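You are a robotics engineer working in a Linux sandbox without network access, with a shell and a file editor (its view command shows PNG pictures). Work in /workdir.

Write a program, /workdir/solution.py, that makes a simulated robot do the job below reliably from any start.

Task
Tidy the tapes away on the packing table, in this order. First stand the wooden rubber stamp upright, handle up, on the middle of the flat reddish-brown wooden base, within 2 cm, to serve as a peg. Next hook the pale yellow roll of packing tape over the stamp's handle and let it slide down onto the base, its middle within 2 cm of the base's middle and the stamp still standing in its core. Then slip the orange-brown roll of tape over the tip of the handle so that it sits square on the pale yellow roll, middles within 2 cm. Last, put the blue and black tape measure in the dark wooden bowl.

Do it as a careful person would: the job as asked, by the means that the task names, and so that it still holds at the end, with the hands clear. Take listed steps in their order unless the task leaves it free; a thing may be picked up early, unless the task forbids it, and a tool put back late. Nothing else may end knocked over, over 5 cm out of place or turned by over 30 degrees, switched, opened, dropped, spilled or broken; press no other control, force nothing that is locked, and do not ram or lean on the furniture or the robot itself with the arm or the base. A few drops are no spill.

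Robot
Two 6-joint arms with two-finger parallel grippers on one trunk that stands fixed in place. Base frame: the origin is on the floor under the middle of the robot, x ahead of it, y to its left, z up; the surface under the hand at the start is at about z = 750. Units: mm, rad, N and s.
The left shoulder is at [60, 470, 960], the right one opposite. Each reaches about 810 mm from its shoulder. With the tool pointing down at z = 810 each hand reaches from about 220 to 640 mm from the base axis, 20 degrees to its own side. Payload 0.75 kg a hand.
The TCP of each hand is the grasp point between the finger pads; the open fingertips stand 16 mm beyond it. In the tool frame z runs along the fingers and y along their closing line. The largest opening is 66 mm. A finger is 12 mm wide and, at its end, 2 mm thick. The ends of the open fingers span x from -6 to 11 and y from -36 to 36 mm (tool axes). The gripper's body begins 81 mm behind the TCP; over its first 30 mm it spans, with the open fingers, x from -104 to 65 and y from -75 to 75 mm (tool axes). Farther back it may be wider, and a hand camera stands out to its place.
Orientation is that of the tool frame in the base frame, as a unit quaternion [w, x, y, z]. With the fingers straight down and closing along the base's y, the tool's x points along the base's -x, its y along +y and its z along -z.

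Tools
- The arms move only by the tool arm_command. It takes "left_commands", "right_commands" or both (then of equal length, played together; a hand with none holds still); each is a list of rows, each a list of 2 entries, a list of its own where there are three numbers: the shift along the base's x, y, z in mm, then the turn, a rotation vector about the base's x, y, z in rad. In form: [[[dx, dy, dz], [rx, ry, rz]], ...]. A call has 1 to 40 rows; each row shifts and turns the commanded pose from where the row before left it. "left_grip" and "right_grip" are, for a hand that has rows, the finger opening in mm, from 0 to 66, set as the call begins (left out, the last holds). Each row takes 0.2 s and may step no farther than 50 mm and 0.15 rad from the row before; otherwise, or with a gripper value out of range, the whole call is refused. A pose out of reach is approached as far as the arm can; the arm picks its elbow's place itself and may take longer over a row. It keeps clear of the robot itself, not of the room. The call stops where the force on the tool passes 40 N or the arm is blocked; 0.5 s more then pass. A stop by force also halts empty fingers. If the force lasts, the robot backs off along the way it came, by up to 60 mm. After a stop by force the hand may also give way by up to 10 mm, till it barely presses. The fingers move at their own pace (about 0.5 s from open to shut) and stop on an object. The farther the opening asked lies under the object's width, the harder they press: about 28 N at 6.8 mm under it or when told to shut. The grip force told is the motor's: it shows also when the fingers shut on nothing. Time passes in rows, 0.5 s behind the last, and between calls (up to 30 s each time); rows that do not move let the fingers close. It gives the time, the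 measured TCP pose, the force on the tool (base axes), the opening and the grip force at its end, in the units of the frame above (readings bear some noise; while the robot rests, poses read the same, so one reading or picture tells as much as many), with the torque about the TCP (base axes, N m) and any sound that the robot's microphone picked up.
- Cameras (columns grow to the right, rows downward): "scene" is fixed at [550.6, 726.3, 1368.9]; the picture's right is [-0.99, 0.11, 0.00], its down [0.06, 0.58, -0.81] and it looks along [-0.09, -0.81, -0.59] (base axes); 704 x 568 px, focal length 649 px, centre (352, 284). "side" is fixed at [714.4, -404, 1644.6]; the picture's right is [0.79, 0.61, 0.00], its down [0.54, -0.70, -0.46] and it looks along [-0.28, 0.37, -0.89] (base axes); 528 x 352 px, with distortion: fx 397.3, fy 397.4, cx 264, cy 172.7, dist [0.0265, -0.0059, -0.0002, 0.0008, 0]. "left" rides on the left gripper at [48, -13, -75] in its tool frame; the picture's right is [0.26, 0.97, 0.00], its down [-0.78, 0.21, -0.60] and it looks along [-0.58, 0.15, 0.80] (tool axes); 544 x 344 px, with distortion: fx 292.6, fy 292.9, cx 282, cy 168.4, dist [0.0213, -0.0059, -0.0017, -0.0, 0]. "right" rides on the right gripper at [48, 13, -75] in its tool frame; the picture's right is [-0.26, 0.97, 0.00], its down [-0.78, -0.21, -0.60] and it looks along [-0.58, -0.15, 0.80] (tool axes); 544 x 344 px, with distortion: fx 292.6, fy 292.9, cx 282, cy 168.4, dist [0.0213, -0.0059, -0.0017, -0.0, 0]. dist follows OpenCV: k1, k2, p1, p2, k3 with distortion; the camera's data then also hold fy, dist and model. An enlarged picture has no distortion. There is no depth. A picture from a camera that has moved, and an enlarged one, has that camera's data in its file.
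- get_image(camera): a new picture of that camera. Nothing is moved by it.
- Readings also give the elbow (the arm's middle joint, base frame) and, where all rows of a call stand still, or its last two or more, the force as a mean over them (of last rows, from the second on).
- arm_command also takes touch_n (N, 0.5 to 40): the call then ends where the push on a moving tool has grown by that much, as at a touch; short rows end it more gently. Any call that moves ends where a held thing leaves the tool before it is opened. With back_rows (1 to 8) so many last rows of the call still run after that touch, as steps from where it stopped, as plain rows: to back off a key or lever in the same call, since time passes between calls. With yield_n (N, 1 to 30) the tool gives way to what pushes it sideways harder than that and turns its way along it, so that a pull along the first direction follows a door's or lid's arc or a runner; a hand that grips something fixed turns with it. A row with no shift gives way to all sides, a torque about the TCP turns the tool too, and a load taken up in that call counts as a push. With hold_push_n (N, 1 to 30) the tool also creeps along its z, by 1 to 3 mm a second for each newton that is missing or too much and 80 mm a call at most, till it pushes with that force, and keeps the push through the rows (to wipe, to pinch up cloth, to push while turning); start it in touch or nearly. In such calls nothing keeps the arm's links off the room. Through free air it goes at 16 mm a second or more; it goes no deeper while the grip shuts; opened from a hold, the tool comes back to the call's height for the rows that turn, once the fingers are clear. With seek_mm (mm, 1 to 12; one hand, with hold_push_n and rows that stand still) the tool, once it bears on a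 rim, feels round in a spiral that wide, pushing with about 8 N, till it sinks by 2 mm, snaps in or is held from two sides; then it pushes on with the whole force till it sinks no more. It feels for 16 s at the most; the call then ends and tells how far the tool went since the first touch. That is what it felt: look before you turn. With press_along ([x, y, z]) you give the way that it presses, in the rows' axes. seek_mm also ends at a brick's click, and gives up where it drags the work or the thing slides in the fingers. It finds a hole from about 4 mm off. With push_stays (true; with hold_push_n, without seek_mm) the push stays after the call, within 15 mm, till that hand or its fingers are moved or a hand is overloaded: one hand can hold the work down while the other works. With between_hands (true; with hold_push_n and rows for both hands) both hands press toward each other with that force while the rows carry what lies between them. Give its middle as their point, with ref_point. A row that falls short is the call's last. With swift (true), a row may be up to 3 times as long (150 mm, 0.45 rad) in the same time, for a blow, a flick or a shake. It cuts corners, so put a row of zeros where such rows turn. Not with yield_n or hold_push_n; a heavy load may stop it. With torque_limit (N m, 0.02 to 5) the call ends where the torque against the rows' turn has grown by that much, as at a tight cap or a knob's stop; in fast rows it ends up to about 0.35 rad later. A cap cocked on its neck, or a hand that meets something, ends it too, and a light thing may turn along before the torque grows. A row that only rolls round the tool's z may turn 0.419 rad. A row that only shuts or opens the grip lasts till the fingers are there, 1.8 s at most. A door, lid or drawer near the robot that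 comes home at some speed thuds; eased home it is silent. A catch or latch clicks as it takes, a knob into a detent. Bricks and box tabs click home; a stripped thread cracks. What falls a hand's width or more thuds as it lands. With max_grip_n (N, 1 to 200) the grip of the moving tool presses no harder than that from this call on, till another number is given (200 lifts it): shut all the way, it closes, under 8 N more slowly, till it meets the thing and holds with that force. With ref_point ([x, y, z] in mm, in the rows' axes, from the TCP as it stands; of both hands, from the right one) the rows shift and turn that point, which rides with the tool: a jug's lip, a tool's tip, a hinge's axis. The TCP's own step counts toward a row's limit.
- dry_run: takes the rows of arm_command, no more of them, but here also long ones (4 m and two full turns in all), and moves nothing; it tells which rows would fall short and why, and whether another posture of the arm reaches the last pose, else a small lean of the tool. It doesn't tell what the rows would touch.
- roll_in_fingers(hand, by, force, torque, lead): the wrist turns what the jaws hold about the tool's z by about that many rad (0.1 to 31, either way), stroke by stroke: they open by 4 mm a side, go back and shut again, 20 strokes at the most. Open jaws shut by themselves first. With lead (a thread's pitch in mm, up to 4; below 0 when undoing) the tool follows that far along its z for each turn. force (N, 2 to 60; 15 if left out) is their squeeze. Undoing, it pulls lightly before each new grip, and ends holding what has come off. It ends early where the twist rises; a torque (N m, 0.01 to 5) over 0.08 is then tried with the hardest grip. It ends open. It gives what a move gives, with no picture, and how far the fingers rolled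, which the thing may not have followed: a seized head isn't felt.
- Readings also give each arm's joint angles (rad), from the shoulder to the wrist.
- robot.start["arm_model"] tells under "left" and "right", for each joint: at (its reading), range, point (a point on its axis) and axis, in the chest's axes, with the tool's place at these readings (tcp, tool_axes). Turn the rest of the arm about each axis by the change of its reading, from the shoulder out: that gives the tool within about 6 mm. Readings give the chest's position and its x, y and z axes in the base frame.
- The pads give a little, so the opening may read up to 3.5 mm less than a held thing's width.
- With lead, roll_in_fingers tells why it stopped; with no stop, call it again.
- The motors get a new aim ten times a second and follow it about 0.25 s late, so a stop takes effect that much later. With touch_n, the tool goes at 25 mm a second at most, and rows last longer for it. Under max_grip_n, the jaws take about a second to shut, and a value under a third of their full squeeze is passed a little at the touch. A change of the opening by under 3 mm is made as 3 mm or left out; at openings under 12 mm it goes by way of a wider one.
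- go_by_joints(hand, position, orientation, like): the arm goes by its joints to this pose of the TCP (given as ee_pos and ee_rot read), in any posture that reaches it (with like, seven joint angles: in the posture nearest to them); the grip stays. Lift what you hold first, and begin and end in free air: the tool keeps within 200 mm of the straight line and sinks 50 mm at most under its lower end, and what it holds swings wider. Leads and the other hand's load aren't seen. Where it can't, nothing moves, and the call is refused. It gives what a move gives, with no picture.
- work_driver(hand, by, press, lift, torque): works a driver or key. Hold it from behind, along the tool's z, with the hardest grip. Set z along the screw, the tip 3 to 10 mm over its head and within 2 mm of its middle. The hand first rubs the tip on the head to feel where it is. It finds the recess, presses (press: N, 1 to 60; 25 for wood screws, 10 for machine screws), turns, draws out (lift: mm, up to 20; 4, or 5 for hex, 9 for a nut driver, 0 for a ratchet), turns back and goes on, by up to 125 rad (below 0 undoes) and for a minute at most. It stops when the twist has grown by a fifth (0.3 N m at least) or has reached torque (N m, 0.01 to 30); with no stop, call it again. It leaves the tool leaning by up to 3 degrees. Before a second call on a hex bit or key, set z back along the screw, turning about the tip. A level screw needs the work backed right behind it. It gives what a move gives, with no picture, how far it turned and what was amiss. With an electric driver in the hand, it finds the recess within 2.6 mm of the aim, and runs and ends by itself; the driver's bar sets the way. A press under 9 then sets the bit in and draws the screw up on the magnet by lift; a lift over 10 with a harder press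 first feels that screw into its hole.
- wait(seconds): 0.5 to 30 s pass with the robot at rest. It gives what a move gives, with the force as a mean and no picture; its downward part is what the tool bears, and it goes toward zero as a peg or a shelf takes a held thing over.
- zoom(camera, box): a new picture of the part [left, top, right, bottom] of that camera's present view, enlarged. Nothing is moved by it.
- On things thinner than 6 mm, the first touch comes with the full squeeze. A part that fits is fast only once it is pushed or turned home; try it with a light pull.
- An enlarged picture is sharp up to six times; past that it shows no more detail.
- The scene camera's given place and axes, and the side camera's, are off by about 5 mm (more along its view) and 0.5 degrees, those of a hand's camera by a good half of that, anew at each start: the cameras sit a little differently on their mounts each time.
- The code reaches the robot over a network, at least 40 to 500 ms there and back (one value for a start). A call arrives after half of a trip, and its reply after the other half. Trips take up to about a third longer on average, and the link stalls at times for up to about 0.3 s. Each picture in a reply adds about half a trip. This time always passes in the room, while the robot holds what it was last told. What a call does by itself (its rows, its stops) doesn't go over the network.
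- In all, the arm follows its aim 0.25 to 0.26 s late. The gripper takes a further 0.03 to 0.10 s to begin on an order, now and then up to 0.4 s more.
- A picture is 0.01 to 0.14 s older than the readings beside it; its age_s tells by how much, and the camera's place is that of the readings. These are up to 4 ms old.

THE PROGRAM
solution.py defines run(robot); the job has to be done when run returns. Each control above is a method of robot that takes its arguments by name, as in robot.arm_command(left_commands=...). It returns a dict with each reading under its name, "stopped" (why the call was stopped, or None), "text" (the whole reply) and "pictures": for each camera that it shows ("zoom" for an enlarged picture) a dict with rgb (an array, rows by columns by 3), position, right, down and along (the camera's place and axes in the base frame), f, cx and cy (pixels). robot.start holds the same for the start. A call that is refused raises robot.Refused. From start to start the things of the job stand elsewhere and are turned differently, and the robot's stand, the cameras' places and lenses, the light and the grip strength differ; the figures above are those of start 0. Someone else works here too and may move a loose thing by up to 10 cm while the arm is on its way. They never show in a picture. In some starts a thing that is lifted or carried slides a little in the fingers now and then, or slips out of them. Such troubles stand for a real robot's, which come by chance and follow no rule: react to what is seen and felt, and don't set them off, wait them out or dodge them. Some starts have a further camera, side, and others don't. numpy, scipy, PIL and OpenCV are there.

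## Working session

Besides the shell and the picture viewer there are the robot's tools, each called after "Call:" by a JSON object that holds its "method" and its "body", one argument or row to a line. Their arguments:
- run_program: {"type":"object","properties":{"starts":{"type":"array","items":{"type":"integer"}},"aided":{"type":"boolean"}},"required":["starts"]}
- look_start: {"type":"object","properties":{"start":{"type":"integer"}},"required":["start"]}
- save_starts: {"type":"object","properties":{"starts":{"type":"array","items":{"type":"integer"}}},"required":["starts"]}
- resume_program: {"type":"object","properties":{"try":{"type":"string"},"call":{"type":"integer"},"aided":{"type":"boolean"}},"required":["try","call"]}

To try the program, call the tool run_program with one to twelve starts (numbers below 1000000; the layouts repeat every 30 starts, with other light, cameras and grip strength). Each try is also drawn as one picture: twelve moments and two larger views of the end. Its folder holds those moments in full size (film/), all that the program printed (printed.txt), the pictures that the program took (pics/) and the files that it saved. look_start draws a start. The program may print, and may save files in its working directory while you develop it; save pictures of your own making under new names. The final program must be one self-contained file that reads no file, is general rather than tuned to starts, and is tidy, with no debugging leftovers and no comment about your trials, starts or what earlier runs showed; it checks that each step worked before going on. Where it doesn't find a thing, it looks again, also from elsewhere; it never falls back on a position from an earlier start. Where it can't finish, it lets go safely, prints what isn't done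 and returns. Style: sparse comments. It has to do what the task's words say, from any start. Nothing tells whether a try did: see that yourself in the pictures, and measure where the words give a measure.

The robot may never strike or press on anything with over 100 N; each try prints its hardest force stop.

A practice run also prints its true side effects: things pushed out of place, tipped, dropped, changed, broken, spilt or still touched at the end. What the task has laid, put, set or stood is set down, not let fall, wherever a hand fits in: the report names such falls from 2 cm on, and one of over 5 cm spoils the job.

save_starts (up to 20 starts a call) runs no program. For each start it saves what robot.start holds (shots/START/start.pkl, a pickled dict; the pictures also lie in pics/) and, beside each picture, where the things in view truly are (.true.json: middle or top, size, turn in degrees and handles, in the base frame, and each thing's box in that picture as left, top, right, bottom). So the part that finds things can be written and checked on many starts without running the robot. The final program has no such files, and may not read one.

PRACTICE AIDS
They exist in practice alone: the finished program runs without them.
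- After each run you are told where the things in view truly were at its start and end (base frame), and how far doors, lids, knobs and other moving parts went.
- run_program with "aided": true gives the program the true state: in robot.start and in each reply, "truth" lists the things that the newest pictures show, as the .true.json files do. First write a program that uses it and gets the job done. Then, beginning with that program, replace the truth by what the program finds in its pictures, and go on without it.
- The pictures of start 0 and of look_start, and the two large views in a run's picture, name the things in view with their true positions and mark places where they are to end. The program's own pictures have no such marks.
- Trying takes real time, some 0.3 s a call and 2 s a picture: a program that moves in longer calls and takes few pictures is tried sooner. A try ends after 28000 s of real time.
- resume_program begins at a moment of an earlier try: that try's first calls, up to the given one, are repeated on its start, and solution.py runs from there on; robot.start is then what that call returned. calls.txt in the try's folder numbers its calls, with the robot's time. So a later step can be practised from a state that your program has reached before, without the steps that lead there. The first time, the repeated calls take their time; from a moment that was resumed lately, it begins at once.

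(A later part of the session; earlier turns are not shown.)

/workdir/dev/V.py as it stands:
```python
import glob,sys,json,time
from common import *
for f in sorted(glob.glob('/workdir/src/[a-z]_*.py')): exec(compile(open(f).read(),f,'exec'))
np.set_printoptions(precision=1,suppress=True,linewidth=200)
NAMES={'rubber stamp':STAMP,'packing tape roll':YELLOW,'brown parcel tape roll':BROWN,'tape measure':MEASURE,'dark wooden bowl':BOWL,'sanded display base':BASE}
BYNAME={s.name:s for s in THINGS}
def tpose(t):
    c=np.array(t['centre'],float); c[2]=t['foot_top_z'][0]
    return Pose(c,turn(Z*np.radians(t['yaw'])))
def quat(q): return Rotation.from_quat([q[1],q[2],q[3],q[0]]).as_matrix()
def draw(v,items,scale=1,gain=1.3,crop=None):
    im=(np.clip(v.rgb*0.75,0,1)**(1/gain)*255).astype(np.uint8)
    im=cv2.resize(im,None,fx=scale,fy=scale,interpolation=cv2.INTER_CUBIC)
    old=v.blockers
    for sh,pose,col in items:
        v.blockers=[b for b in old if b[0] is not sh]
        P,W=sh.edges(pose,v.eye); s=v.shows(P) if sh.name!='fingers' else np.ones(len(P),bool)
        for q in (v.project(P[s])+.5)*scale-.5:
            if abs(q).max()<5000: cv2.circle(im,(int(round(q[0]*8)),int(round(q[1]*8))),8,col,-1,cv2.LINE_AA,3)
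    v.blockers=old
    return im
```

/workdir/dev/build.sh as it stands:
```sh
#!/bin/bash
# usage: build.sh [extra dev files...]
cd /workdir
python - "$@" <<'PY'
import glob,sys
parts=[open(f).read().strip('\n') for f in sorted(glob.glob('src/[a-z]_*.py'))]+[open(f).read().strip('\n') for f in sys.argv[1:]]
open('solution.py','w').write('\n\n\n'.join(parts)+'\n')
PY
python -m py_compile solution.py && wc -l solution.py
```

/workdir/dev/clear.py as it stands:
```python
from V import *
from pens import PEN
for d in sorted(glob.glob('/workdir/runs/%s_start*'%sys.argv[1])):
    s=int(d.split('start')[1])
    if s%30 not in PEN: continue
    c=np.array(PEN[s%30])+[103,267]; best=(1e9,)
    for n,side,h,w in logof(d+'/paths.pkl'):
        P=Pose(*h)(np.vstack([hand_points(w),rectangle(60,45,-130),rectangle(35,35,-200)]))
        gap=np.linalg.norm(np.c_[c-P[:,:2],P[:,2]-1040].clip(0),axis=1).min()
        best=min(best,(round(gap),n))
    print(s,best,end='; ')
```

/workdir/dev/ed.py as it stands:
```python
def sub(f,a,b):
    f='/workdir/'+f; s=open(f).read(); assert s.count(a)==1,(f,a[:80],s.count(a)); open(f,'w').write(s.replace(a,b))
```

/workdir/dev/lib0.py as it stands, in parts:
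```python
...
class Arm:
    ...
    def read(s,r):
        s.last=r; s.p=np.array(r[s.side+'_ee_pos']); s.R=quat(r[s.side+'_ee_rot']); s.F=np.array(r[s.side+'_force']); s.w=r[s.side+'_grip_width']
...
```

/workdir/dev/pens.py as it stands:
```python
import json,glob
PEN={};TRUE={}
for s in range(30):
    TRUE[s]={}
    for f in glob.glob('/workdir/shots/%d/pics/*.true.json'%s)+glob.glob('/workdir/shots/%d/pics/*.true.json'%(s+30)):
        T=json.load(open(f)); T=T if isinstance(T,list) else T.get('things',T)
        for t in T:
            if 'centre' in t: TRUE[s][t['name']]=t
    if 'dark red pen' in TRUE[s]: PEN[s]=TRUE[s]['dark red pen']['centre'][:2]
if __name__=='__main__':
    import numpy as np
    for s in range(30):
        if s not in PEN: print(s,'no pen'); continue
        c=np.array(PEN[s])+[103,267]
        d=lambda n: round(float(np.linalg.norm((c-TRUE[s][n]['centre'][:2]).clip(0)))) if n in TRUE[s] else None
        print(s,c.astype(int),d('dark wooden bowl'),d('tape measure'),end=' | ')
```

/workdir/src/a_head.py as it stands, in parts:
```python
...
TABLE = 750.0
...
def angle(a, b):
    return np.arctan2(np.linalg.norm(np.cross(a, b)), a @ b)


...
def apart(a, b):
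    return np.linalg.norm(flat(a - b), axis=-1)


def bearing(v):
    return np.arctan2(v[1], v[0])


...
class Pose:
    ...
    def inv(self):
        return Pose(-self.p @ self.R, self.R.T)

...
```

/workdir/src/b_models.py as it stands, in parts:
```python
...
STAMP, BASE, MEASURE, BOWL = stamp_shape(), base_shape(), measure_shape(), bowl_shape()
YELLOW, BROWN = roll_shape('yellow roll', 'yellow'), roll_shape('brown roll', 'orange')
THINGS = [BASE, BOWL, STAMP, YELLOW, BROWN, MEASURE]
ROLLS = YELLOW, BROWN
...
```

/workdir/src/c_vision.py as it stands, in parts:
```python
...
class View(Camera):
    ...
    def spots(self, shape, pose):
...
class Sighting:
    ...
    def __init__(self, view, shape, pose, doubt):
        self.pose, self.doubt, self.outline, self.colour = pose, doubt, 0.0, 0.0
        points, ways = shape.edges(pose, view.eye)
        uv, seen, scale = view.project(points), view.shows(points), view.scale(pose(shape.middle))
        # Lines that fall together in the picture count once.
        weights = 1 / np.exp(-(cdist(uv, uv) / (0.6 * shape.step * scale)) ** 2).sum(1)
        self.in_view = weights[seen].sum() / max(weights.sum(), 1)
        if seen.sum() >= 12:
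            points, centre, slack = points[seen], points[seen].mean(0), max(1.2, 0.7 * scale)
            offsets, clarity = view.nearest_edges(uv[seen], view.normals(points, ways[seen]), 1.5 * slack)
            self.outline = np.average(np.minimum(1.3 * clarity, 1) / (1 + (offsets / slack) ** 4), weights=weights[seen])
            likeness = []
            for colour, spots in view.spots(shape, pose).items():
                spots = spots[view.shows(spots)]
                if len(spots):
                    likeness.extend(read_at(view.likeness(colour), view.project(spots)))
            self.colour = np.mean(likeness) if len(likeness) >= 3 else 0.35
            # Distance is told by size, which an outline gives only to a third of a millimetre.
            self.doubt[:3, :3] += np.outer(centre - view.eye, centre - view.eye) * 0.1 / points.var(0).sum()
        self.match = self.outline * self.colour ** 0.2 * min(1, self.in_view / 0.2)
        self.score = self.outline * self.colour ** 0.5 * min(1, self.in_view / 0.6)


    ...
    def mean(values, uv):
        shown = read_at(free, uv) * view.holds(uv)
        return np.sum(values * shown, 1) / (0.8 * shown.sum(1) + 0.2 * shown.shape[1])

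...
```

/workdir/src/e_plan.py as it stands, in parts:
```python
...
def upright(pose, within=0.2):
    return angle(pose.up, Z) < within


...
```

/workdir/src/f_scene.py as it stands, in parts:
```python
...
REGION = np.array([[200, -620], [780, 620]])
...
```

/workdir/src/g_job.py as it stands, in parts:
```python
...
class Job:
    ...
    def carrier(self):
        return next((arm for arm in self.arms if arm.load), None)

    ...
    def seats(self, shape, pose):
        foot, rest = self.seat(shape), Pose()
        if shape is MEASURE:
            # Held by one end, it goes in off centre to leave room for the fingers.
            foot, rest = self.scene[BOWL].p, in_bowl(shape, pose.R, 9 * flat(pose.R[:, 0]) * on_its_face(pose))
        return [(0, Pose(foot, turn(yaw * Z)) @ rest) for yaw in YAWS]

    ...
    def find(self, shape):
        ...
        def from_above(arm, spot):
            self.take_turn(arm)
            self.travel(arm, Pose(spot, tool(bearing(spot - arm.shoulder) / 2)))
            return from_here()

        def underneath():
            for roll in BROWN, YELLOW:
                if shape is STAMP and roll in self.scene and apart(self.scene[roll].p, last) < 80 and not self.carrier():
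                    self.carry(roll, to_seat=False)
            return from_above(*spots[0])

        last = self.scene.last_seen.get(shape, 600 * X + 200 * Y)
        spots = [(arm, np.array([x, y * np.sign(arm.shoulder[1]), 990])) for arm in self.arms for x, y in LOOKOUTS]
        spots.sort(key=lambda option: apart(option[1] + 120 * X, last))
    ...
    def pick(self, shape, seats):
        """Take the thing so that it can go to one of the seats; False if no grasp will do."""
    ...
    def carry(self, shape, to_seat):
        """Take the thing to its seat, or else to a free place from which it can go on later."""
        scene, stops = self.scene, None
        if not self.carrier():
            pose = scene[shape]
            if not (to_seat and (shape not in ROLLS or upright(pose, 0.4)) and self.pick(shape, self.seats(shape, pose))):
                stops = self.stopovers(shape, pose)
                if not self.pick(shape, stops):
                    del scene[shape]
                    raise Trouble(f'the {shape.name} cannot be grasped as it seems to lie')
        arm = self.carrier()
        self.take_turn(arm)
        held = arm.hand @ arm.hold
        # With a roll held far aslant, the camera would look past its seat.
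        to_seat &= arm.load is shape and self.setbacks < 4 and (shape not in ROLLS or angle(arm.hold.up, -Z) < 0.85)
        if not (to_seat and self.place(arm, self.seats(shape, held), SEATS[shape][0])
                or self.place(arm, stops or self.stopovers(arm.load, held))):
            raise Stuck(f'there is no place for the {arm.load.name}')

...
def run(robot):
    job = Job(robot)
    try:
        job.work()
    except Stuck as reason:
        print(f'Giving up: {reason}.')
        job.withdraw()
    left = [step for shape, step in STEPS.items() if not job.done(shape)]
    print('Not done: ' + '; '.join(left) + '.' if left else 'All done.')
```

```bash
cd /workdir/dev; cp -r ../src ../src_v2; python - <<'E'
from ed import sub
sub('src/c_vision.py',"""            self.outline = np.average(np.minimum(1.3 * clarity, 1) / (1 + (offsets / slack) ** 4), weights=weights[seen])
""","""            agreement = np.minimum(1.3 * clarity, 1) / (1 + (offsets / slack) ** 4)
            self.outline = np.average(agreement, weights=weights[seen])
""")
sub('src/g_job.py',"""            for roll in BROWN, YELLOW:
                if shape is STAMP and roll in self.scene and apart(self.scene[roll].p, last) < 80 and not self.carrier():
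                    self.carry(roll, to_seat=False)
            return from_above(*spots[0])

        last = self.scene.last_seen.get(shape, 600 * X + 200 * Y)
""","""            if shape is not STAMP or len(self.scene.last_seen) < len(THINGS) or self.carrier():
                return False
            for roll in BROWN, YELLOW:
                if roll in self.scene and apart(self.scene[roll].p, last) < 80:
                    self.carry(roll, to_seat=False)
            return from_above(*spots[0])

        last = self.scene.last_seen.get(shape, np.append(REGION.mean(0), TABLE))
""")
sub('src/g_job.py',"""            if not (to_seat and (shape not in ROLLS or upright(pose, 0.4)) and self.pick(shape, self.seats(shape, pose))):
""","""            direct = to_seat and (shape not in ROLLS or upright(pose, 0.4))
            if not (direct and self.pick(shape, self.seats(shape, pose))):
""")
sub('src/g_job.py',"""    except Stuck as reason:
        print(f'Giving up: {reason}.')
""","""    except Exception as reason:  # whatever ends the work, nothing may stay in the hands
        print(f'Giving up: {reason}.')
""")
E
cat > x_blind.py <<'E'
_init=Job.__init__
def _blind(job,robot):
    _init(job,robot)
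    for s in (BOWL,STAMP):
        job.scene.pop(s,None); job.scene.last_seen.pop(s,None)
    job.scene.survey=lambda *a,**k: False
    place=job.place
    def stuck(arm,seats,support=None):
        if support is YELLOW: raise ValueError('test')
        return place(arm,seats,support)
    job.place=stuck
Job.__init__=_blind
E
./build.sh dev/x_debug.py dev/x_blind.py
```

```text
1551 solution.py
```

Call:
{"method": "run_program", "body": {
  "starts": [241,263,270],
  "aided": true
}}

```text
start 241: the program ran to its end; ended at 330 s after 122 calls; force stops 0; side effects: none; picture: runs/023_start241/film.png
truly, at the start (base frame, mm): rubber stamp middle [418.0, -377.0, 789.0], turned 90.0 degrees; sanded display base middle [407.0, -30.0, 760.0], turned -19.0 degrees; packing tape roll middle [374.0, -263.0, 774.0], turned 107.0 degrees; brown parcel tape roll middle [336.0, 137.0, 774.0], turned -85.0 degrees; tape measure middle [403.0, 398.0, 783.0], turned -152.0 degrees; wood bowl top [580.0, 150.0, 757.0], turned -99.0 degrees; dark wooden bowl middle [580.0, 150.0, 778.0], turned -99.0 degrees; dark red pen middle [577.0, 13.0, 757.0], turned 78.0 degrees
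truly, at the end (base frame, mm): rubber stamp middle [411.0, -27.0, 809.0], turned -150.0 degrees; sanded display base middle [407.0, -30.0, 760.0], turned -19.0 degrees; packing tape roll middle [412.0, -26.0, 794.0], turned 35.0 degrees; brown parcel tape roll middle [324.0, 135.0, 774.0], turned -111.0 degrees; tape measure middle [403.0, 398.0, 783.0], turned -152.0 degrees; wood bowl top [580.0, 150.0, 757.0], turned -99.0 degrees; carving wrapped in paper middle [624.0, -414.0, 766.0], turned 174.0 degrees
Trying again: the brown roll has been lost from sight.
Giving up: test.
Not done: set the brown roll on the yellow one; put the tape measure in the bowl.

start 263: the program ran to its end; ended at 298 s after 113 calls; force stops 0; side effects: none; picture: runs/023_start263/film.png
truly, at the start (base frame, mm): rubber stamp middle [442.0, -390.0, 789.0], turned 90.0 degrees; sanded display base middle [357.0, 2.0, 760.0], turned -64.0 degrees; packing tape roll middle [368.0, -188.0, 774.0], turned -25.0 degrees; brown parcel tape roll middle [347.0, 163.0, 774.0], turned 90.0 degrees; tape measure middle [450.0, 364.0, 783.0], turned 25.0 degrees; wood bowl top [543.0, 168.0, 757.0], turned 6.0 degrees; dark red pen middle [577.0, 13.0, 757.0], turned 78.0 degrees; dark wooden bowl middle [543.0, 168.0, 778.0], turned 6.0 degrees
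truly, at the end (base frame, mm): rubber stamp middle [359.0, 3.0, 809.0], turned 75.0 degrees; sanded display base middle [357.0, 2.0, 760.0], turned -64.0 degrees; packing tape roll middle [361.0, 2.0, 794.0], turned -77.0 degrees; brown parcel tape roll middle [345.0, 160.0, 774.0], turned 88.0 degrees; tape measure middle [450.0, 364.0, 783.0], turned 25.0 degrees; wood bowl top [543.0, 168.0, 757.0], turned 6.0 degrees
Giving up: test.
Not done: set the brown roll on the yellow one; put the tape measure in the bowl.

start 270: the program ran to its end; ended at 260 s after 102 calls; force stops 0; side effects: none; picture: runs/023_start270/film.png
truly, at the start (base frame, mm): rubber stamp middle [542.0, -340.0, 789.0], turned 90.0 degrees; sanded display base middle [428.0, -77.0, 760.0], turned 45.0 degrees; packing tape roll middle [393.0, -251.0, 774.0], turned 14.0 degrees; brown parcel tape roll middle [408.0, 103.0, 774.0], turned -49.0 degrees; tape measure middle [402.0, 325.0, 783.0], turned 43.0 degrees; wood bowl top [689.0, 111.0, 757.0], turned -4.0 degrees; dark red pen middle [627.0, -37.0, 757.0], turned 78.0 degrees; dark wooden bowl middle [689.0, 111.0, 778.0], turned -4.0 degrees; white wrapping sheet middle [747.0, -219.0, 751.0], its own corners [[817.0, -459.0, 751.0], [936.0, -56.0, 751.0], [677.0, 21.0, 752.0], [558.0, -382.0, 750.0]], 100% lying open
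truly, at the end (base frame, mm): rubber stamp middle [427.0, -76.0, 809.0], turned 104.0 degrees; sanded display base middle [428.0, -77.0, 760.0], turned 45.0 degrees; packing tape roll middle [429.0, -72.0, 794.0], turned -43.0 degrees; brown parcel tape roll middle [408.0, 105.0, 774.0], turned -52.0 degrees; tape measure middle [402.0, 325.0, 783.0], turned 43.0 degrees; wood bowl top [689.0, 111.0, 757.0], turned -4.0 degrees
Giving up: test.
Not done: set the brown roll on the yellow one; put the tape measure in the bowl.
```

```bash
cd /workdir/dev; OMP_NUM_THREADS=1 python clear.py 023; ./build.sh; grep -nE "open\(|pickle|truth|_SPY|import " ../solution.py; awk 'length>120' ../solution.py | wc -l; md5sum ../solution.py
```

```text
241 (166, 97); 263 (222, 6); 270 (259, 8); 1449 solution.py
6:from collections import namedtuple
7:from contextlib import suppress
8:from functools import partial
10:import cv2
11:import numpy as np
12:from scipy.spatial import ConvexHull
13:from scipy.spatial.distance import cdist
14:from scipy.spatial.transform import Rotation
0
dfea0ab6d679b85ff22d2173df76ae33  ../solution.py
```

Call:
{"method": "run_program", "body": {
  "starts": [1005,1006,1007,1008,1009,1010,1011,1013,1015,1016,1017,1018],
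  "aided": false
}}

```text
start 1005: the program ran to its end; ended at 273 s after 123 calls; force stops 0; side effects: none; picture: runs/024_start1005/film.png
truly, at the start (base frame, mm): rubber stamp middle [330.0, -243.0, 789.0], turned 90.0 degrees; sanded display base middle [308.0, -82.0, 760.0], turned 179.0 degrees; packing tape roll middle [412.0, -278.0, 774.0], turned -177.0 degrees; brown parcel tape roll middle [313.0, 106.0, 774.0], turned 157.0 degrees; tape measure middle [334.0, 260.0, 783.0], turned 37.0 degrees; wood bowl top [531.0, 166.0, 757.0], turned 137.0 degrees; carving wrapped in paper middle [624.0, -414.0, 766.0], turned 174.0 degrees; dark red pen middle [577.0, 13.0, 757.0], turned 78.0 degrees; white wrapping sheet middle [697.0, -169.0, 751.0], its own corners [[767.0, -409.0, 751.0], [886.0, -6.0, 751.0], [627.0, 71.0, 752.0], [508.0, -332.0, 750.0]], 100% lying open; white wrapping sheet middle [706.0, -178.0, 751.0], its own corners [[786.0, -414.0, 751.0], [888.0, -7.0, 751.0], [626.0, 58.0, 751.0], [524.0, -349.0, 750.0]], 100% lying open; white wrapping sheet middle [715.0, -172.0, 750.0], its own corners [[805.0, -405.0, 750.0], [889.0, 7.0, 750.0], [625.0, 61.0, 750.0], [541.0, -351.0, 750.0]], 100% lying open; white wrapping sheet middle [722.0, -178.0, 750.0], its own corners [[822.0, -407.0, 750.0], [888.0, 8.0, 750.0], [622.0, 51.0, 750.0], [556.0, -364.0, 750.0]], 100% lying open; dark wooden bowl middle [531.0, 166.0, 778.0], turned 137.0 degrees; pale pink wrapping sheet middle [632.0, -530.0, 755.0], its own corners [[753.0, -599.0, 751.0], [743.0, -443.0, 763.0], [512.0, -461.0, 758.0], [522.0, -615.0, 756.0]], 100% lying open
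truly, at the end (base frame, mm): rubber stamp middle [307.0, -82.0, 809.0], turned 150.0 degrees; sanded display base middle [308.0, -82.0, 760.0], turned 179.0 degrees; packing tape roll middle [307.0, -80.0, 794.0], turned -178.0 degrees; brown parcel tape roll middle [304.0, -79.0, 842.0], turned -125.0 degrees; tape measure middle [531.0, 166.0, 801.0], turned -159.0 degrees; wood bowl top [531.0, 166.0, 757.0], turned 137.0 degrees
All done.

start 1006: the program ran to its end; ended at 267 s after 134 calls; force stops 0; side effects: none; picture: runs/024_start1006/film.png
truly, at the start (base frame, mm): rubber stamp middle [422.0, -376.0, 789.0], turned 90.0 degrees; sanded display base middle [464.0, -45.0, 760.0], turned 131.0 degrees; packing tape roll middle [393.0, -196.0, 774.0], turned 11.0 degrees; brown parcel tape roll middle [419.0, 109.0, 774.0], turned 148.0 degrees; tape measure middle [438.0, 241.0, 783.0], turned 144.0 degrees; wood bowl top [578.0, 235.0, 757.0], turned 150.0 degrees; dark wooden bowl middle [578.0, 235.0, 778.0], turned 150.0 degrees; dark red pen middle [627.0, 13.0, 757.0], turned 78.0 degrees; carving wrapped in paper middle [674.0, -414.0, 766.0], turned 174.0 degrees; white wrapping sheet middle [747.0, -169.0, 751.0], its own corners [[817.0, -409.0, 751.0], [936.0, -6.0, 751.0], [677.0, 71.0, 752.0], [558.0, -332.0, 750.0]], 100% lying open
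truly, at the end (base frame, mm): rubber stamp middle [470.0, -45.0, 809.0], turned -164.0 degrees; sanded display base middle [464.0, -45.0, 760.0], turned 131.0 degrees; packing tape roll middle [473.0, -46.0, 794.0], turned -68.0 degrees; brown parcel tape roll middle [472.0, -48.0, 842.0], turned -166.0 degrees; tape measure middle [579.0, 234.0, 801.0], turned 10.0 degrees; wood bowl top [580.0, 234.0, 757.0], turned 149.0 degrees
Trying again: the right arm stopped in row 5 (right hand): the held thing left the tool; the commanded pose is now the measured one.
All done.

start 1007: the program ran to its end; ended at 640 s after 301 calls; force stops 0; side effects: spare tape tipped; picture: runs/024_start1007/film.png
truly, at the start (base frame, mm): rubber stamp middle [462.0, -245.0, 789.0], turned 90.0 degrees; sanded display base middle [422.0, 3.0, 760.0], turned -103.0 degrees; packing tape roll middle [347.0, -176.0, 774.0], turned -103.0 degrees; brown parcel tape roll middle [433.0, 134.0, 774.0], turned 103.0 degrees; tape measure middle [419.0, 372.0, 783.0], turned -14.0 degrees; wood bowl top [554.0, 316.0, 757.0], turned 10.0 degrees; dark wooden bowl middle [554.0, 316.0, 778.0], turned 10.0 degrees; dark red pen middle [577.0, 63.0, 757.0], turned 78.0 degrees
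truly, at the end (base frame, mm): rubber stamp middle [427.0, 7.0, 809.0], turned 31.0 degrees; sanded display base middle [423.0, 3.0, 760.0], turned -103.0 degrees; packing tape roll middle [429.0, 6.0, 794.0], turned 145.0 degrees; brown parcel tape roll middle [429.0, 6.0, 842.0], turned 71.0 degrees; tape measure middle [553.0, 316.0, 801.0], turned -133.0 degrees; wood bowl top [553.0, 316.0, 757.0], turned 10.0 degrees; dark wooden bowl middle [553.0, 316.0, 778.0], turned 10.0 degrees; pale pink wrapping sheet middle [632.0, -480.0, 755.0], its own corners [[753.0, -549.0, 751.0], [743.0, -393.0, 763.0], [512.0, -411.0, 758.0], [522.0, -565.0, 756.0]], 100% lying open; carving wrapped in paper middle [624.0, -364.0, 766.0], turned 174.0 degrees
Trying again: the brown roll came down on something.
Trying again: the brown roll has slipped out of the fingers.
All done.

start 1008: the program ran to its end; ended at 307 s after 121 calls; force stops 0; side effects: none; picture: runs/024_start1008/film.png
truly, at the start (base frame, mm): rubber stamp middle [536.0, -351.0, 789.0], turned 90.0 degrees; sanded display base middle [379.0, 44.0, 760.0], turned -136.0 degrees; packing tape roll middle [344.0, -197.0, 774.0], turned -14.0 degrees; brown parcel tape roll middle [432.0, 230.0, 774.0], turned -79.0 degrees; tape measure middle [409.0, 392.0, 783.0], turned -78.0 degrees; wood bowl top [603.0, 252.0, 757.0], turned -90.0 degrees; dark wooden bowl middle [603.0, 252.0, 778.0], turned -90.0 degrees; dark red pen middle [627.0, 63.0, 757.0], turned 78.0 degrees
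truly, at the end (base frame, mm): rubber stamp middle [378.0, 41.0, 809.0], turned 165.0 degrees; sanded display base middle [379.0, 44.0, 760.0], turned -136.0 degrees; packing tape roll middle [377.0, 41.0, 794.0], turned -116.0 degrees; brown parcel tape roll middle [375.0, 43.0, 842.0], turned -58.0 degrees; tape measure middle [604.0, 252.0, 801.0], turned -18.0 degrees; wood bowl top [604.0, 252.0, 757.0], turned -90.0 degrees
All done.

start 1009: the program ran to its end; ended at 248 s after 123 calls; force stops 0; side effects: none; picture: runs/024_start1009/film.png
truly, at the start (base frame, mm): rubber stamp middle [470.0, -398.0, 789.0], turned 90.0 degrees; sanded display base middle [419.0, -14.0, 760.0], turned 67.0 degrees; packing tape roll middle [373.0, -244.0, 774.0], turned 74.0 degrees; brown parcel tape roll middle [457.0, 241.0, 774.0], turned -3.0 degrees; tape measure middle [315.0, 266.0, 783.0], turned -46.0 degrees; wood bowl top [622.0, 283.0, 757.0], turned -168.0 degrees; dark wooden bowl middle [622.0, 283.0, 778.0], turned -168.0 degrees; dark red pen middle [627.0, 13.0, 757.0], turned 78.0 degrees
truly, at the end (base frame, mm): rubber stamp middle [421.0, -19.0, 809.0], turned -151.0 degrees; sanded display base middle [419.0, -14.0, 760.0], turned 67.0 degrees; packing tape roll middle [420.0, -19.0, 794.0], turned 13.0 degrees; brown parcel tape roll middle [420.0, -17.0, 842.0], turned 51.0 degrees; tape measure middle [624.0, 282.0, 801.0], turned -165.0 degrees; wood bowl top [623.0, 283.0, 757.0], turned -169.0 degrees
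All done.

start 1010: the program ran to its end; ended at 348 s after 142 calls; force stops 0; side effects: none; picture: runs/024_start1010/film.png
truly, at the start (base frame, mm): rubber stamp middle [386.0, -242.0, 789.0], turned 90.0 degrees; sanded display base middle [441.0, -55.0, 760.0], turned 94.0 degrees; packing tape roll middle [470.0, -180.0, 774.0], turned 90.0 degrees; brown parcel tape roll middle [343.0, 89.0, 774.0], turned 73.0 degrees; tape measure middle [482.0, 265.0, 783.0], turned 44.0 degrees; wood bowl top [623.0, 181.0, 757.0], turned -2.0 degrees
truly, at the end (base frame, mm): rubber stamp middle [443.0, -52.0, 809.0], turned 31.0 degrees; sanded display base middle [441.0, -55.0, 760.0], turned 94.0 degrees; packing tape roll middle [445.0, -53.0, 794.0], turned 64.0 degrees; brown parcel tape roll middle [444.0, -50.0, 842.0], turned 97.0 degrees; tape measure middle [631.0, 182.0, 801.0], turned 164.0 degrees; wood bowl top [630.0, 182.0, 757.0], turned -4.0 degrees
Trying again: the right arm stopped in row 1 (right hand): the held thing left the tool; the commanded pose is now the measured one.
All done.

start 1011: the program ran to its end; ended at 263 s after 133 calls; force stops 0; side effects: none; picture: runs/024_start1011/film.png
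truly, at the start (base frame, mm): rubber stamp middle [415.0, -264.0, 789.0], turned 90.0 degrees; sanded display base middle [351.0, 56.0, 760.0], turned 89.0 degrees; packing tape roll middle [316.0, -139.0, 774.0], turned -49.0 degrees; brown parcel tape roll middle [360.0, 178.0, 774.0], turned -74.0 degrees; tape measure middle [327.0, 476.0, 783.0], turned 99.0 degrees; wood bowl top [521.0, 277.0, 757.0], turned 179.0 degrees; dark wooden bowl middle [521.0, 277.0, 778.0], turned 179.0 degrees; dark red pen middle [577.0, 63.0, 757.0], turned 78.0 degrees; white wrapping sheet middle [697.0, -119.0, 751.0], its own corners [[767.0, -358.0, 751.0], [886.0, 45.0, 751.0], [627.0, 121.0, 752.0], [508.0, -282.0, 750.0]], 100% lying open
truly, at the end (base frame, mm): rubber stamp middle [355.0, 50.0, 809.0], turned -163.0 degrees; sanded display base middle [351.0, 56.0, 760.0], turned 89.0 degrees; packing tape roll middle [358.0, 51.0, 794.0], turned -138.0 degrees; brown parcel tape roll middle [357.0, 54.0, 842.0], turned -46.0 degrees; tape measure middle [520.0, 274.0, 801.0], turned 56.0 degrees; wood bowl top [520.0, 274.0, 757.0], turned -176.0 degrees; dark wooden bowl middle [520.0, 274.0, 778.0], turned -176.0 degrees
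Trying again: the left arm stopped in row 5 (left hand): the held thing left the tool; the commanded pose is now the measured one.
All done.

start 1013: the program ran to its end; ended at 239 s after 118 calls; force stops 0; side effects: none; picture: runs/024_start1013/film.png
truly, at the start (base frame, mm): rubber stamp middle [442.0, -390.0, 789.0], turned 90.0 degrees; sanded display base middle [357.0, 2.0, 760.0], turned -64.0 degrees; packing tape roll middle [368.0, -188.0, 774.0], turned -25.0 degrees; brown parcel tape roll middle [347.0, 163.0, 774.0], turned 90.0 degrees; tape measure middle [450.0, 364.0, 783.0], turned 25.0 degrees; wood bowl top [543.0, 168.0, 757.0], turned 6.0 degrees; dark wooden bowl middle [543.0, 168.0, 778.0], turned 6.0 degrees; dark red pen middle [577.0, 13.0, 757.0], turned 78.0 degrees
truly, at the end (base frame, mm): rubber stamp middle [359.0, 3.0, 809.0], turned 75.0 degrees; sanded display base middle [357.0, 2.0, 760.0], turned -64.0 degrees; packing tape roll middle [360.0, 2.0, 794.0], turned -65.0 degrees; brown parcel tape roll middle [356.0, 4.0, 842.0], turned 153.0 degrees; tape measure middle [543.0, 168.0, 801.0], turned -156.0 degrees; wood bowl top [543.0, 168.0, 757.0], turned 6.0 degrees; carving wrapped in paper middle [624.0, -414.0, 766.0], turned 174.0 degrees
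All done.

start 1015: the program ran to its end; ended at 247 s after 124 calls; force stops 0; side effects: none; picture: runs/024_start1015/film.png
truly, at the start (base frame, mm): rubber stamp middle [360.0, -461.0, 789.0], turned 90.0 degrees; sanded display base middle [415.0, -94.0, 760.0], turned 145.0 degrees; packing tape roll middle [404.0, -259.0, 774.0], turned 31.0 degrees; brown parcel tape roll middle [404.0, 171.0, 774.0], turned -86.0 degrees; tape measure middle [301.0, 154.0, 783.0], turned -42.0 degrees; wood bowl top [570.0, 223.0, 757.0], turned 77.0 degrees; dark wooden bowl middle [570.0, 223.0, 778.0], turned 77.0 degrees; dark red pen middle [577.0, -37.0, 757.0], turned 78.0 degrees
truly, at the end (base frame, mm): rubber stamp middle [410.0, -93.0, 809.0], turned 150.0 degrees; sanded display base middle [415.0, -94.0, 760.0], turned 145.0 degrees; packing tape roll middle [411.0, -90.0, 794.0], turned -34.0 degrees; brown parcel tape roll middle [407.0, -89.0, 842.0], turned 18.0 degrees; tape measure middle [570.0, 223.0, 801.0], turned -160.0 degrees; wood bowl top [570.0, 223.0, 757.0], turned 77.0 degrees; carving wrapped in paper middle [625.0, -463.0, 766.0], turned 174.0 degrees
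All done.

start 1016: the program ran to its end; ended at 406 s after 157 calls; force stops 0; side effects: none; picture: runs/024_start1016/film.png
truly, at the start (base frame, mm): rubber stamp middle [289.0, -282.0, 789.0], turned 90.0 degrees; sanded display base middle [338.0, 28.0, 760.0], turned 103.0 degrees; packing tape roll middle [400.0, -106.0, 774.0], turned 5.0 degrees; brown parcel tape roll middle [425.0, 179.0, 774.0], turned -166.0 degrees; tape measure middle [513.0, 395.0, 783.0], turned 129.0 degrees; wood bowl top [572.0, 201.0, 757.0], turned 176.0 degrees; dark wooden bowl middle [572.0, 201.0, 778.0], turned 176.0 degrees; dark red pen middle [577.0, 63.0, 757.0], turned 78.0 degrees
truly, at the end (base frame, mm): rubber stamp middle [337.0, 27.0, 809.0], turned 16.0 degrees; sanded display base middle [338.0, 28.0, 760.0], turned 103.0 degrees; packing tape roll middle [335.0, 31.0, 794.0], turned -50.0 degrees; brown parcel tape roll middle [337.0, 32.0, 842.0], turned 174.0 degrees; tape measure middle [570.0, 200.0, 801.0], turned -137.0 degrees; wood bowl top [570.0, 200.0, 757.0], turned 174.0 degrees
Trying again: the yellow roll has been lost from sight.
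Trying again: the left arm stopped in row 5 (left hand): the held thing left the tool; the commanded pose is now the measured one.
All done.

start 1017: the program ran to its end; ended at 244 s after 122 calls; force stops 0; side effects: none; picture: runs/024_start1017/film.png
truly, at the start (base frame, mm): rubber stamp middle [525.0, -193.0, 789.0], turned 90.0 degrees; sanded display base middle [425.0, -53.0, 760.0], turned -85.0 degrees; packing tape roll middle [352.0, -208.0, 774.0], turned -112.0 degrees; brown parcel tape roll middle [312.0, 114.0, 774.0], turned -126.0 degrees; tape measure middle [547.0, 362.0, 783.0], turned -16.0 degrees; wood bowl top [549.0, 163.0, 757.0], turned -121.0 degrees; dark wooden bowl middle [549.0, 163.0, 778.0], turned -121.0 degrees; dark red pen middle [627.0, 13.0, 757.0], turned 78.0 degrees
truly, at the end (base frame, mm): rubber stamp middle [428.0, -49.0, 809.0], turned 77.0 degrees; sanded display base middle [425.0, -53.0, 760.0], turned -85.0 degrees; packing tape roll middle [433.0, -49.0, 794.0], turned -169.0 degrees; brown parcel tape roll middle [430.0, -49.0, 842.0], turned -90.0 degrees; tape measure middle [553.0, 162.0, 801.0], turned -44.0 degrees; wood bowl top [553.0, 162.0, 757.0], turned -121.0 degrees
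All done.

start 1018: the program ran to its end; ended at 255 s after 119 calls; force stops 0; side effects: none; picture: runs/024_start1018/film.png
truly, at the start (base frame, mm): rubber stamp middle [300.0, -372.0, 789.0], turned 90.0 degrees; sanded display base middle [334.0, -104.0, 760.0], turned 88.0 degrees; packing tape roll middle [355.0, -245.0, 774.0], turned 112.0 degrees; brown parcel tape roll middle [310.0, 58.0, 774.0], turned 16.0 degrees; tape measure middle [292.0, 311.0, 783.0], turned 82.0 degrees; wood bowl top [508.0, 166.0, 757.0], turned -24.0 degrees; dark wooden bowl middle [508.0, 166.0, 778.0], turned -24.0 degrees; dark red pen middle [527.0, -37.0, 757.0], turned 78.0 degrees; white wrapping sheet middle [647.0, -219.0, 751.0], its own corners [[717.0, -459.0, 751.0], [836.0, -56.0, 751.0], [577.0, 21.0, 752.0], [458.0, -382.0, 750.0]], 100% lying open; white wrapping sheet middle [656.0, -228.0, 751.0], its own corners [[736.0, -464.0, 751.0], [838.0, -57.0, 751.0], [576.0, 8.0, 751.0], [474.0, -399.0, 750.0]], 100% lying open; carving wrapped in paper middle [574.0, -464.0, 766.0], turned 174.0 degrees; white wrapping sheet middle [665.0, -222.0, 750.0], its own corners [[755.0, -455.0, 750.0], [839.0, -43.0, 750.0], [575.0, 11.0, 750.0], [491.0, -401.0, 750.0]], 100% lying open; white wrapping sheet middle [672.0, -228.0, 750.0], its own corners [[772.0, -457.0, 750.0], [838.0, -42.0, 750.0], [572.0, 1.0, 750.0], [506.0, -414.0, 750.0]], 100% lying open
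truly, at the end (base frame, mm): rubber stamp middle [331.0, -103.0, 809.0], turned 121.0 degrees; sanded display base middle [334.0, -104.0, 760.0], turned 88.0 degrees; packing tape roll middle [331.0, -100.0, 794.0], turned 82.0 degrees; brown parcel tape roll middle [330.0, -102.0, 842.0], turned 110.0 degrees; tape measure middle [507.0, 168.0, 801.0], turned -97.0 degrees; wood bowl top [507.0, 168.0, 757.0], turned -26.0 degrees; carving wrapped in paper middle [574.0, -464.0, 766.0], turned 174.0 degrees; pale pink wrapping sheet middle [582.0, -580.0, 755.0], its own corners [[703.0, -649.0, 751.0], [693.0, -493.0, 763.0], [462.0, -511.0, 758.0], [472.0, -665.0, 756.0]], 100% lying open; pale pink wrapping sheet middle [604.0, -611.0, 764.0], its own corners [[669.0, -735.0, 764.0], [695.0, -507.0, 776.0], [538.0, -488.0, 781.0], [513.0, -715.0, 750.0]], 100% lying open
All done.
```

View /workdir/runs/024_start1007/film.png

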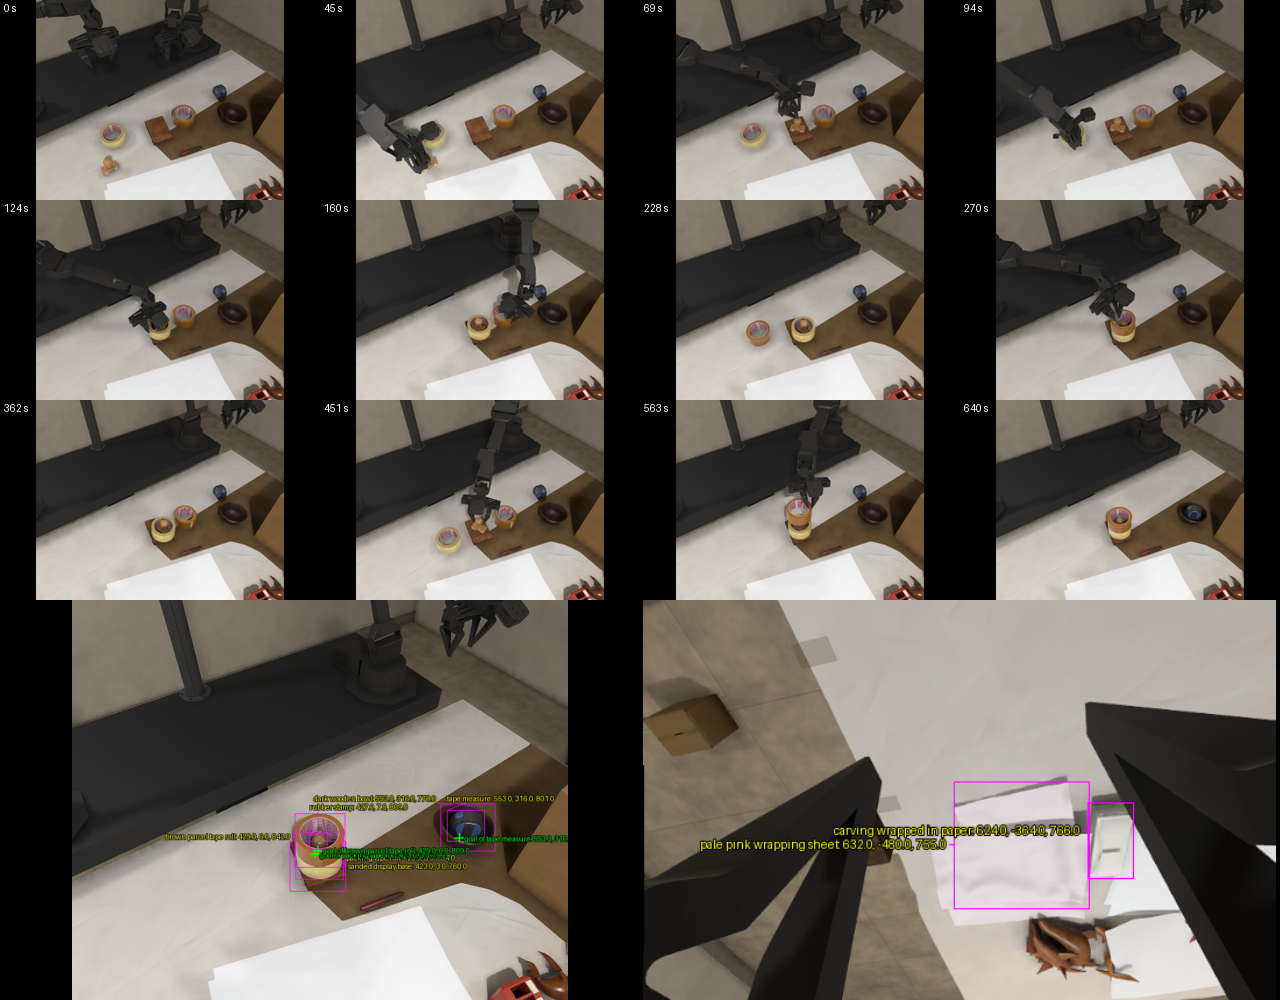

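```bash
cd /workdir/runs/024_start1007; cp ../../solution.py /workdir/dev/solution_v024.py; ls pics | grep png | tr '\n' ' ' | cut -c1-900; echo; sed -n '74,104p' calls.txt | cut -c1-150
```

```text
000_left.png 000_right.png 000_scene.png 000_side.png 006_right.png 011_right.png 016_right.png 021_right.png 025_right.png 027_right.png 037_right.png 043_right.png 048_right.png 053_right.png 057_right.png 060_right.png 064_right.png 078_right.png 083_left.png 088_left.png 093_left.png 096_left.png 100_left.png 105_left.png 110_left.png 114_left.png 118_left.png 121_scene.png 124_right.png 129_right.png 133_right.png 137_right.png 140_right.png 143_right.png 151_right.png 156_left.png 160_left.png 165_left.png 169_left.png 171_left.png 181_left.png 186_right.png 190_right.png 195_right.png 199_right.png 202_right.png 214_right.png 219_left.png 224_left.png 228_left.png 231_left.png 234_left.png 236_left.png 245_left.png 250_right.png 255_right.png 260_right.png 263_right.png 266_right.png 270_right.png 281_right.png 287_left.png 291_left.png 295_left.png 298_left.png 302_left.png 304_l

74 164.1 s arm_command
75 167.3 s arm_command
76 167.3 s get_image
77 172.3 s arm_command
78 173.3 s arm_command
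79 173.4 s get_image
80 175.6 s arm_command
81 176.6 s arm_command
82 178.3 s arm_command
83 180.7 s arm_command
84 180.8 s get_image
85 185.6 s arm_command
86 186.6 s arm_command
87 187.6 s arm_command
88 187.6 s get_image
89 189.2 s arm_command
90 190.6 s arm_command
91 192.2 s arm_command
92 192.2 s get_image
93 207.1 s arm_command
94 209.9 s arm_command
95 209.9 s get_image
96 228.0 s arm_command
97 228.0 s get_image
98 230.7 s arm_command
99 236.1 s arm_command
100 236.2 s get_image
101 239.0 s arm_command
102 241.6 s arm_command
103 242.5 s arm_command
104 242.6 s get_image
```

```bash
cd /workdir/runs/024_start1007/pics; python - <<'E'
import cv2,numpy as np
names=['078_right','083_left','088_left','093_left','096_left','100_left','105_left','110_left','114_left']
ims=[]
for n in names:
    im=cv2.resize(cv2.imread(n+'.png'),(500,316)); cv2.putText(im,n,(5,20),0,0.7,(0,0,255),2); ims.append(im)
cv2.imwrite('/workdir/dev/a.png',np.vstack([np.hstack(ims[i:i+3]) for i in (0,3,6)]))
E
cd /workdir/dev; ./build.sh dev/x_debug.py
```

```text
1537 solution.py
```

View /workdir/dev/a.png

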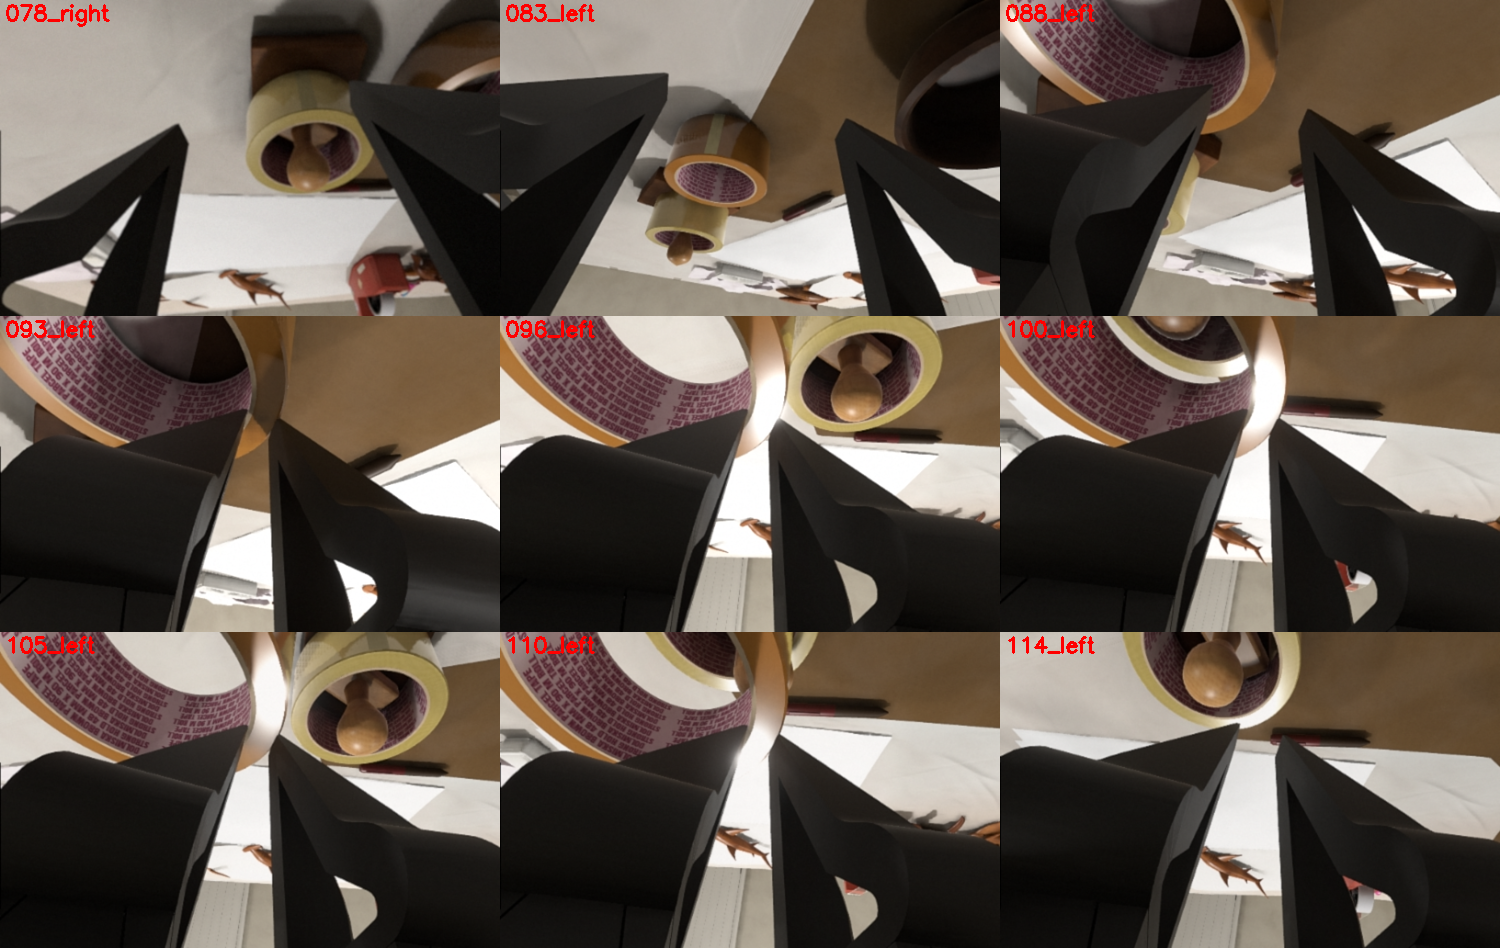

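Call:
{"method": "run_program", "body": {
  "starts": [1007],
  "aided": true
}}

```text
start 1007: the program ran to its end; ended at 273 s after 131 calls; force stops 0; side effects: none; picture: runs/025_start1007/film.png
truly, at the start (base frame, mm): rubber stamp middle [462.0, -245.0, 789.0], turned 90.0 degrees; sanded display base middle [422.0, 3.0, 760.0], turned -103.0 degrees; packing tape roll middle [347.0, -176.0, 774.0], turned -103.0 degrees; brown parcel tape roll middle [433.0, 134.0, 774.0], turned 103.0 degrees; tape measure middle [419.0, 372.0, 783.0], turned -14.0 degrees; wood bowl top [554.0, 316.0, 757.0], turned 10.0 degrees; dark wooden bowl middle [554.0, 316.0, 778.0], turned 10.0 degrees; dark red pen middle [577.0, 63.0, 757.0], turned 78.0 degrees
truly, at the end (base frame, mm): rubber stamp middle [422.0, 5.0, 809.0], turned 45.0 degrees; sanded display base middle [422.0, 3.0, 760.0], turned -103.0 degrees; packing tape roll middle [423.0, 7.0, 794.0], turned -172.0 degrees; brown parcel tape roll middle [422.0, 6.0, 842.0], turned -180.0 degrees; tape measure middle [552.0, 315.0, 801.0], turned -134.0 degrees; wood bowl top [551.0, 315.0, 757.0], turned 10.0 degrees; dark wooden bowl middle [551.0, 315.0, 778.0], turned 10.0 degrees
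Trying again: the brown roll has been lost from sight.
All done.
```

```bash
cd /workdir/dev; cat /workdir/runs/024_start1007/pics/088_left.json | head -c 700; echo; cat > t28.py <<'E'
import sys,json,cv2,numpy as np
sys.path.insert(0,'/workdir/dev')
exec(open('/workdir/dev/solution_v024.py').read())
np.set_printoptions(precision=1,suppress=True,linewidth=200)
def load(run,n):
    d=json.load(open('/workdir/runs/%s/pics/%s.json'%(run,n))); d=dict(d.get('camera',d)) if isinstance(d.get('camera'),dict) else d
    d['rgb']=cv2.imread('/workdir/runs/%s/pics/%s.png'%(run,n))[...,::-1].copy(); return d
if __name__=='__main__':
    run='024_start1007'
    M=Pose([48,-13,-75],Rotation.from_matrix(np.c_[[0.26,0.97,0],[-0.78,0.21,-0.60],[-0.58,0.15,0.80]]).as_matrix())
    for n in ['083_left','088_left','093_left','096_left','100_left','105_left','110_left','114_left']:
        v=View(load(run,n)); h=v.pose@M.inv()
        print(n,h.p,'lean %.0f'%np.degrees(angle(h.up,-Z)),'yaw %.0f'%np.degrees(bearing(-h.R[:,0])))
E
OMP_NUM_THREADS=1 python t28.py
```

```text
{"position": [454.0, 211.5, 881.3], "right": [0.8848, 0.4461, -0.1349], "down": [0.34, -0.4201, 0.8414], "along": [0.3186, -0.7904, -0.5233], "f": 292.6, "cx": 282.0, "cy": 168.4, "fy": 292.9, "dist": [0.0213, -0.0059, -0.0017, -0.0, 0], "model": "radial", "age_s": 0.03}
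083_left [418.2 299.2 871.2] lean 20 yaw -79
088_left [481.3 142.7 830. ] lean 23 yaw -76
093_left [479.  141.3 823.5] lean 22 yaw -77
096_left [359.9 -40.9 919.9] lean 21 yaw -26
100_left [450.5  43.2 902.1] lean 22 yaw -24
105_left [354.6 -41.7 915. ] lean 20 yaw -25
110_left [452.7  39.9 915.3] lean 22 yaw -26
114_left [442.   49.1 908.4] lean 18 yaw -26
```

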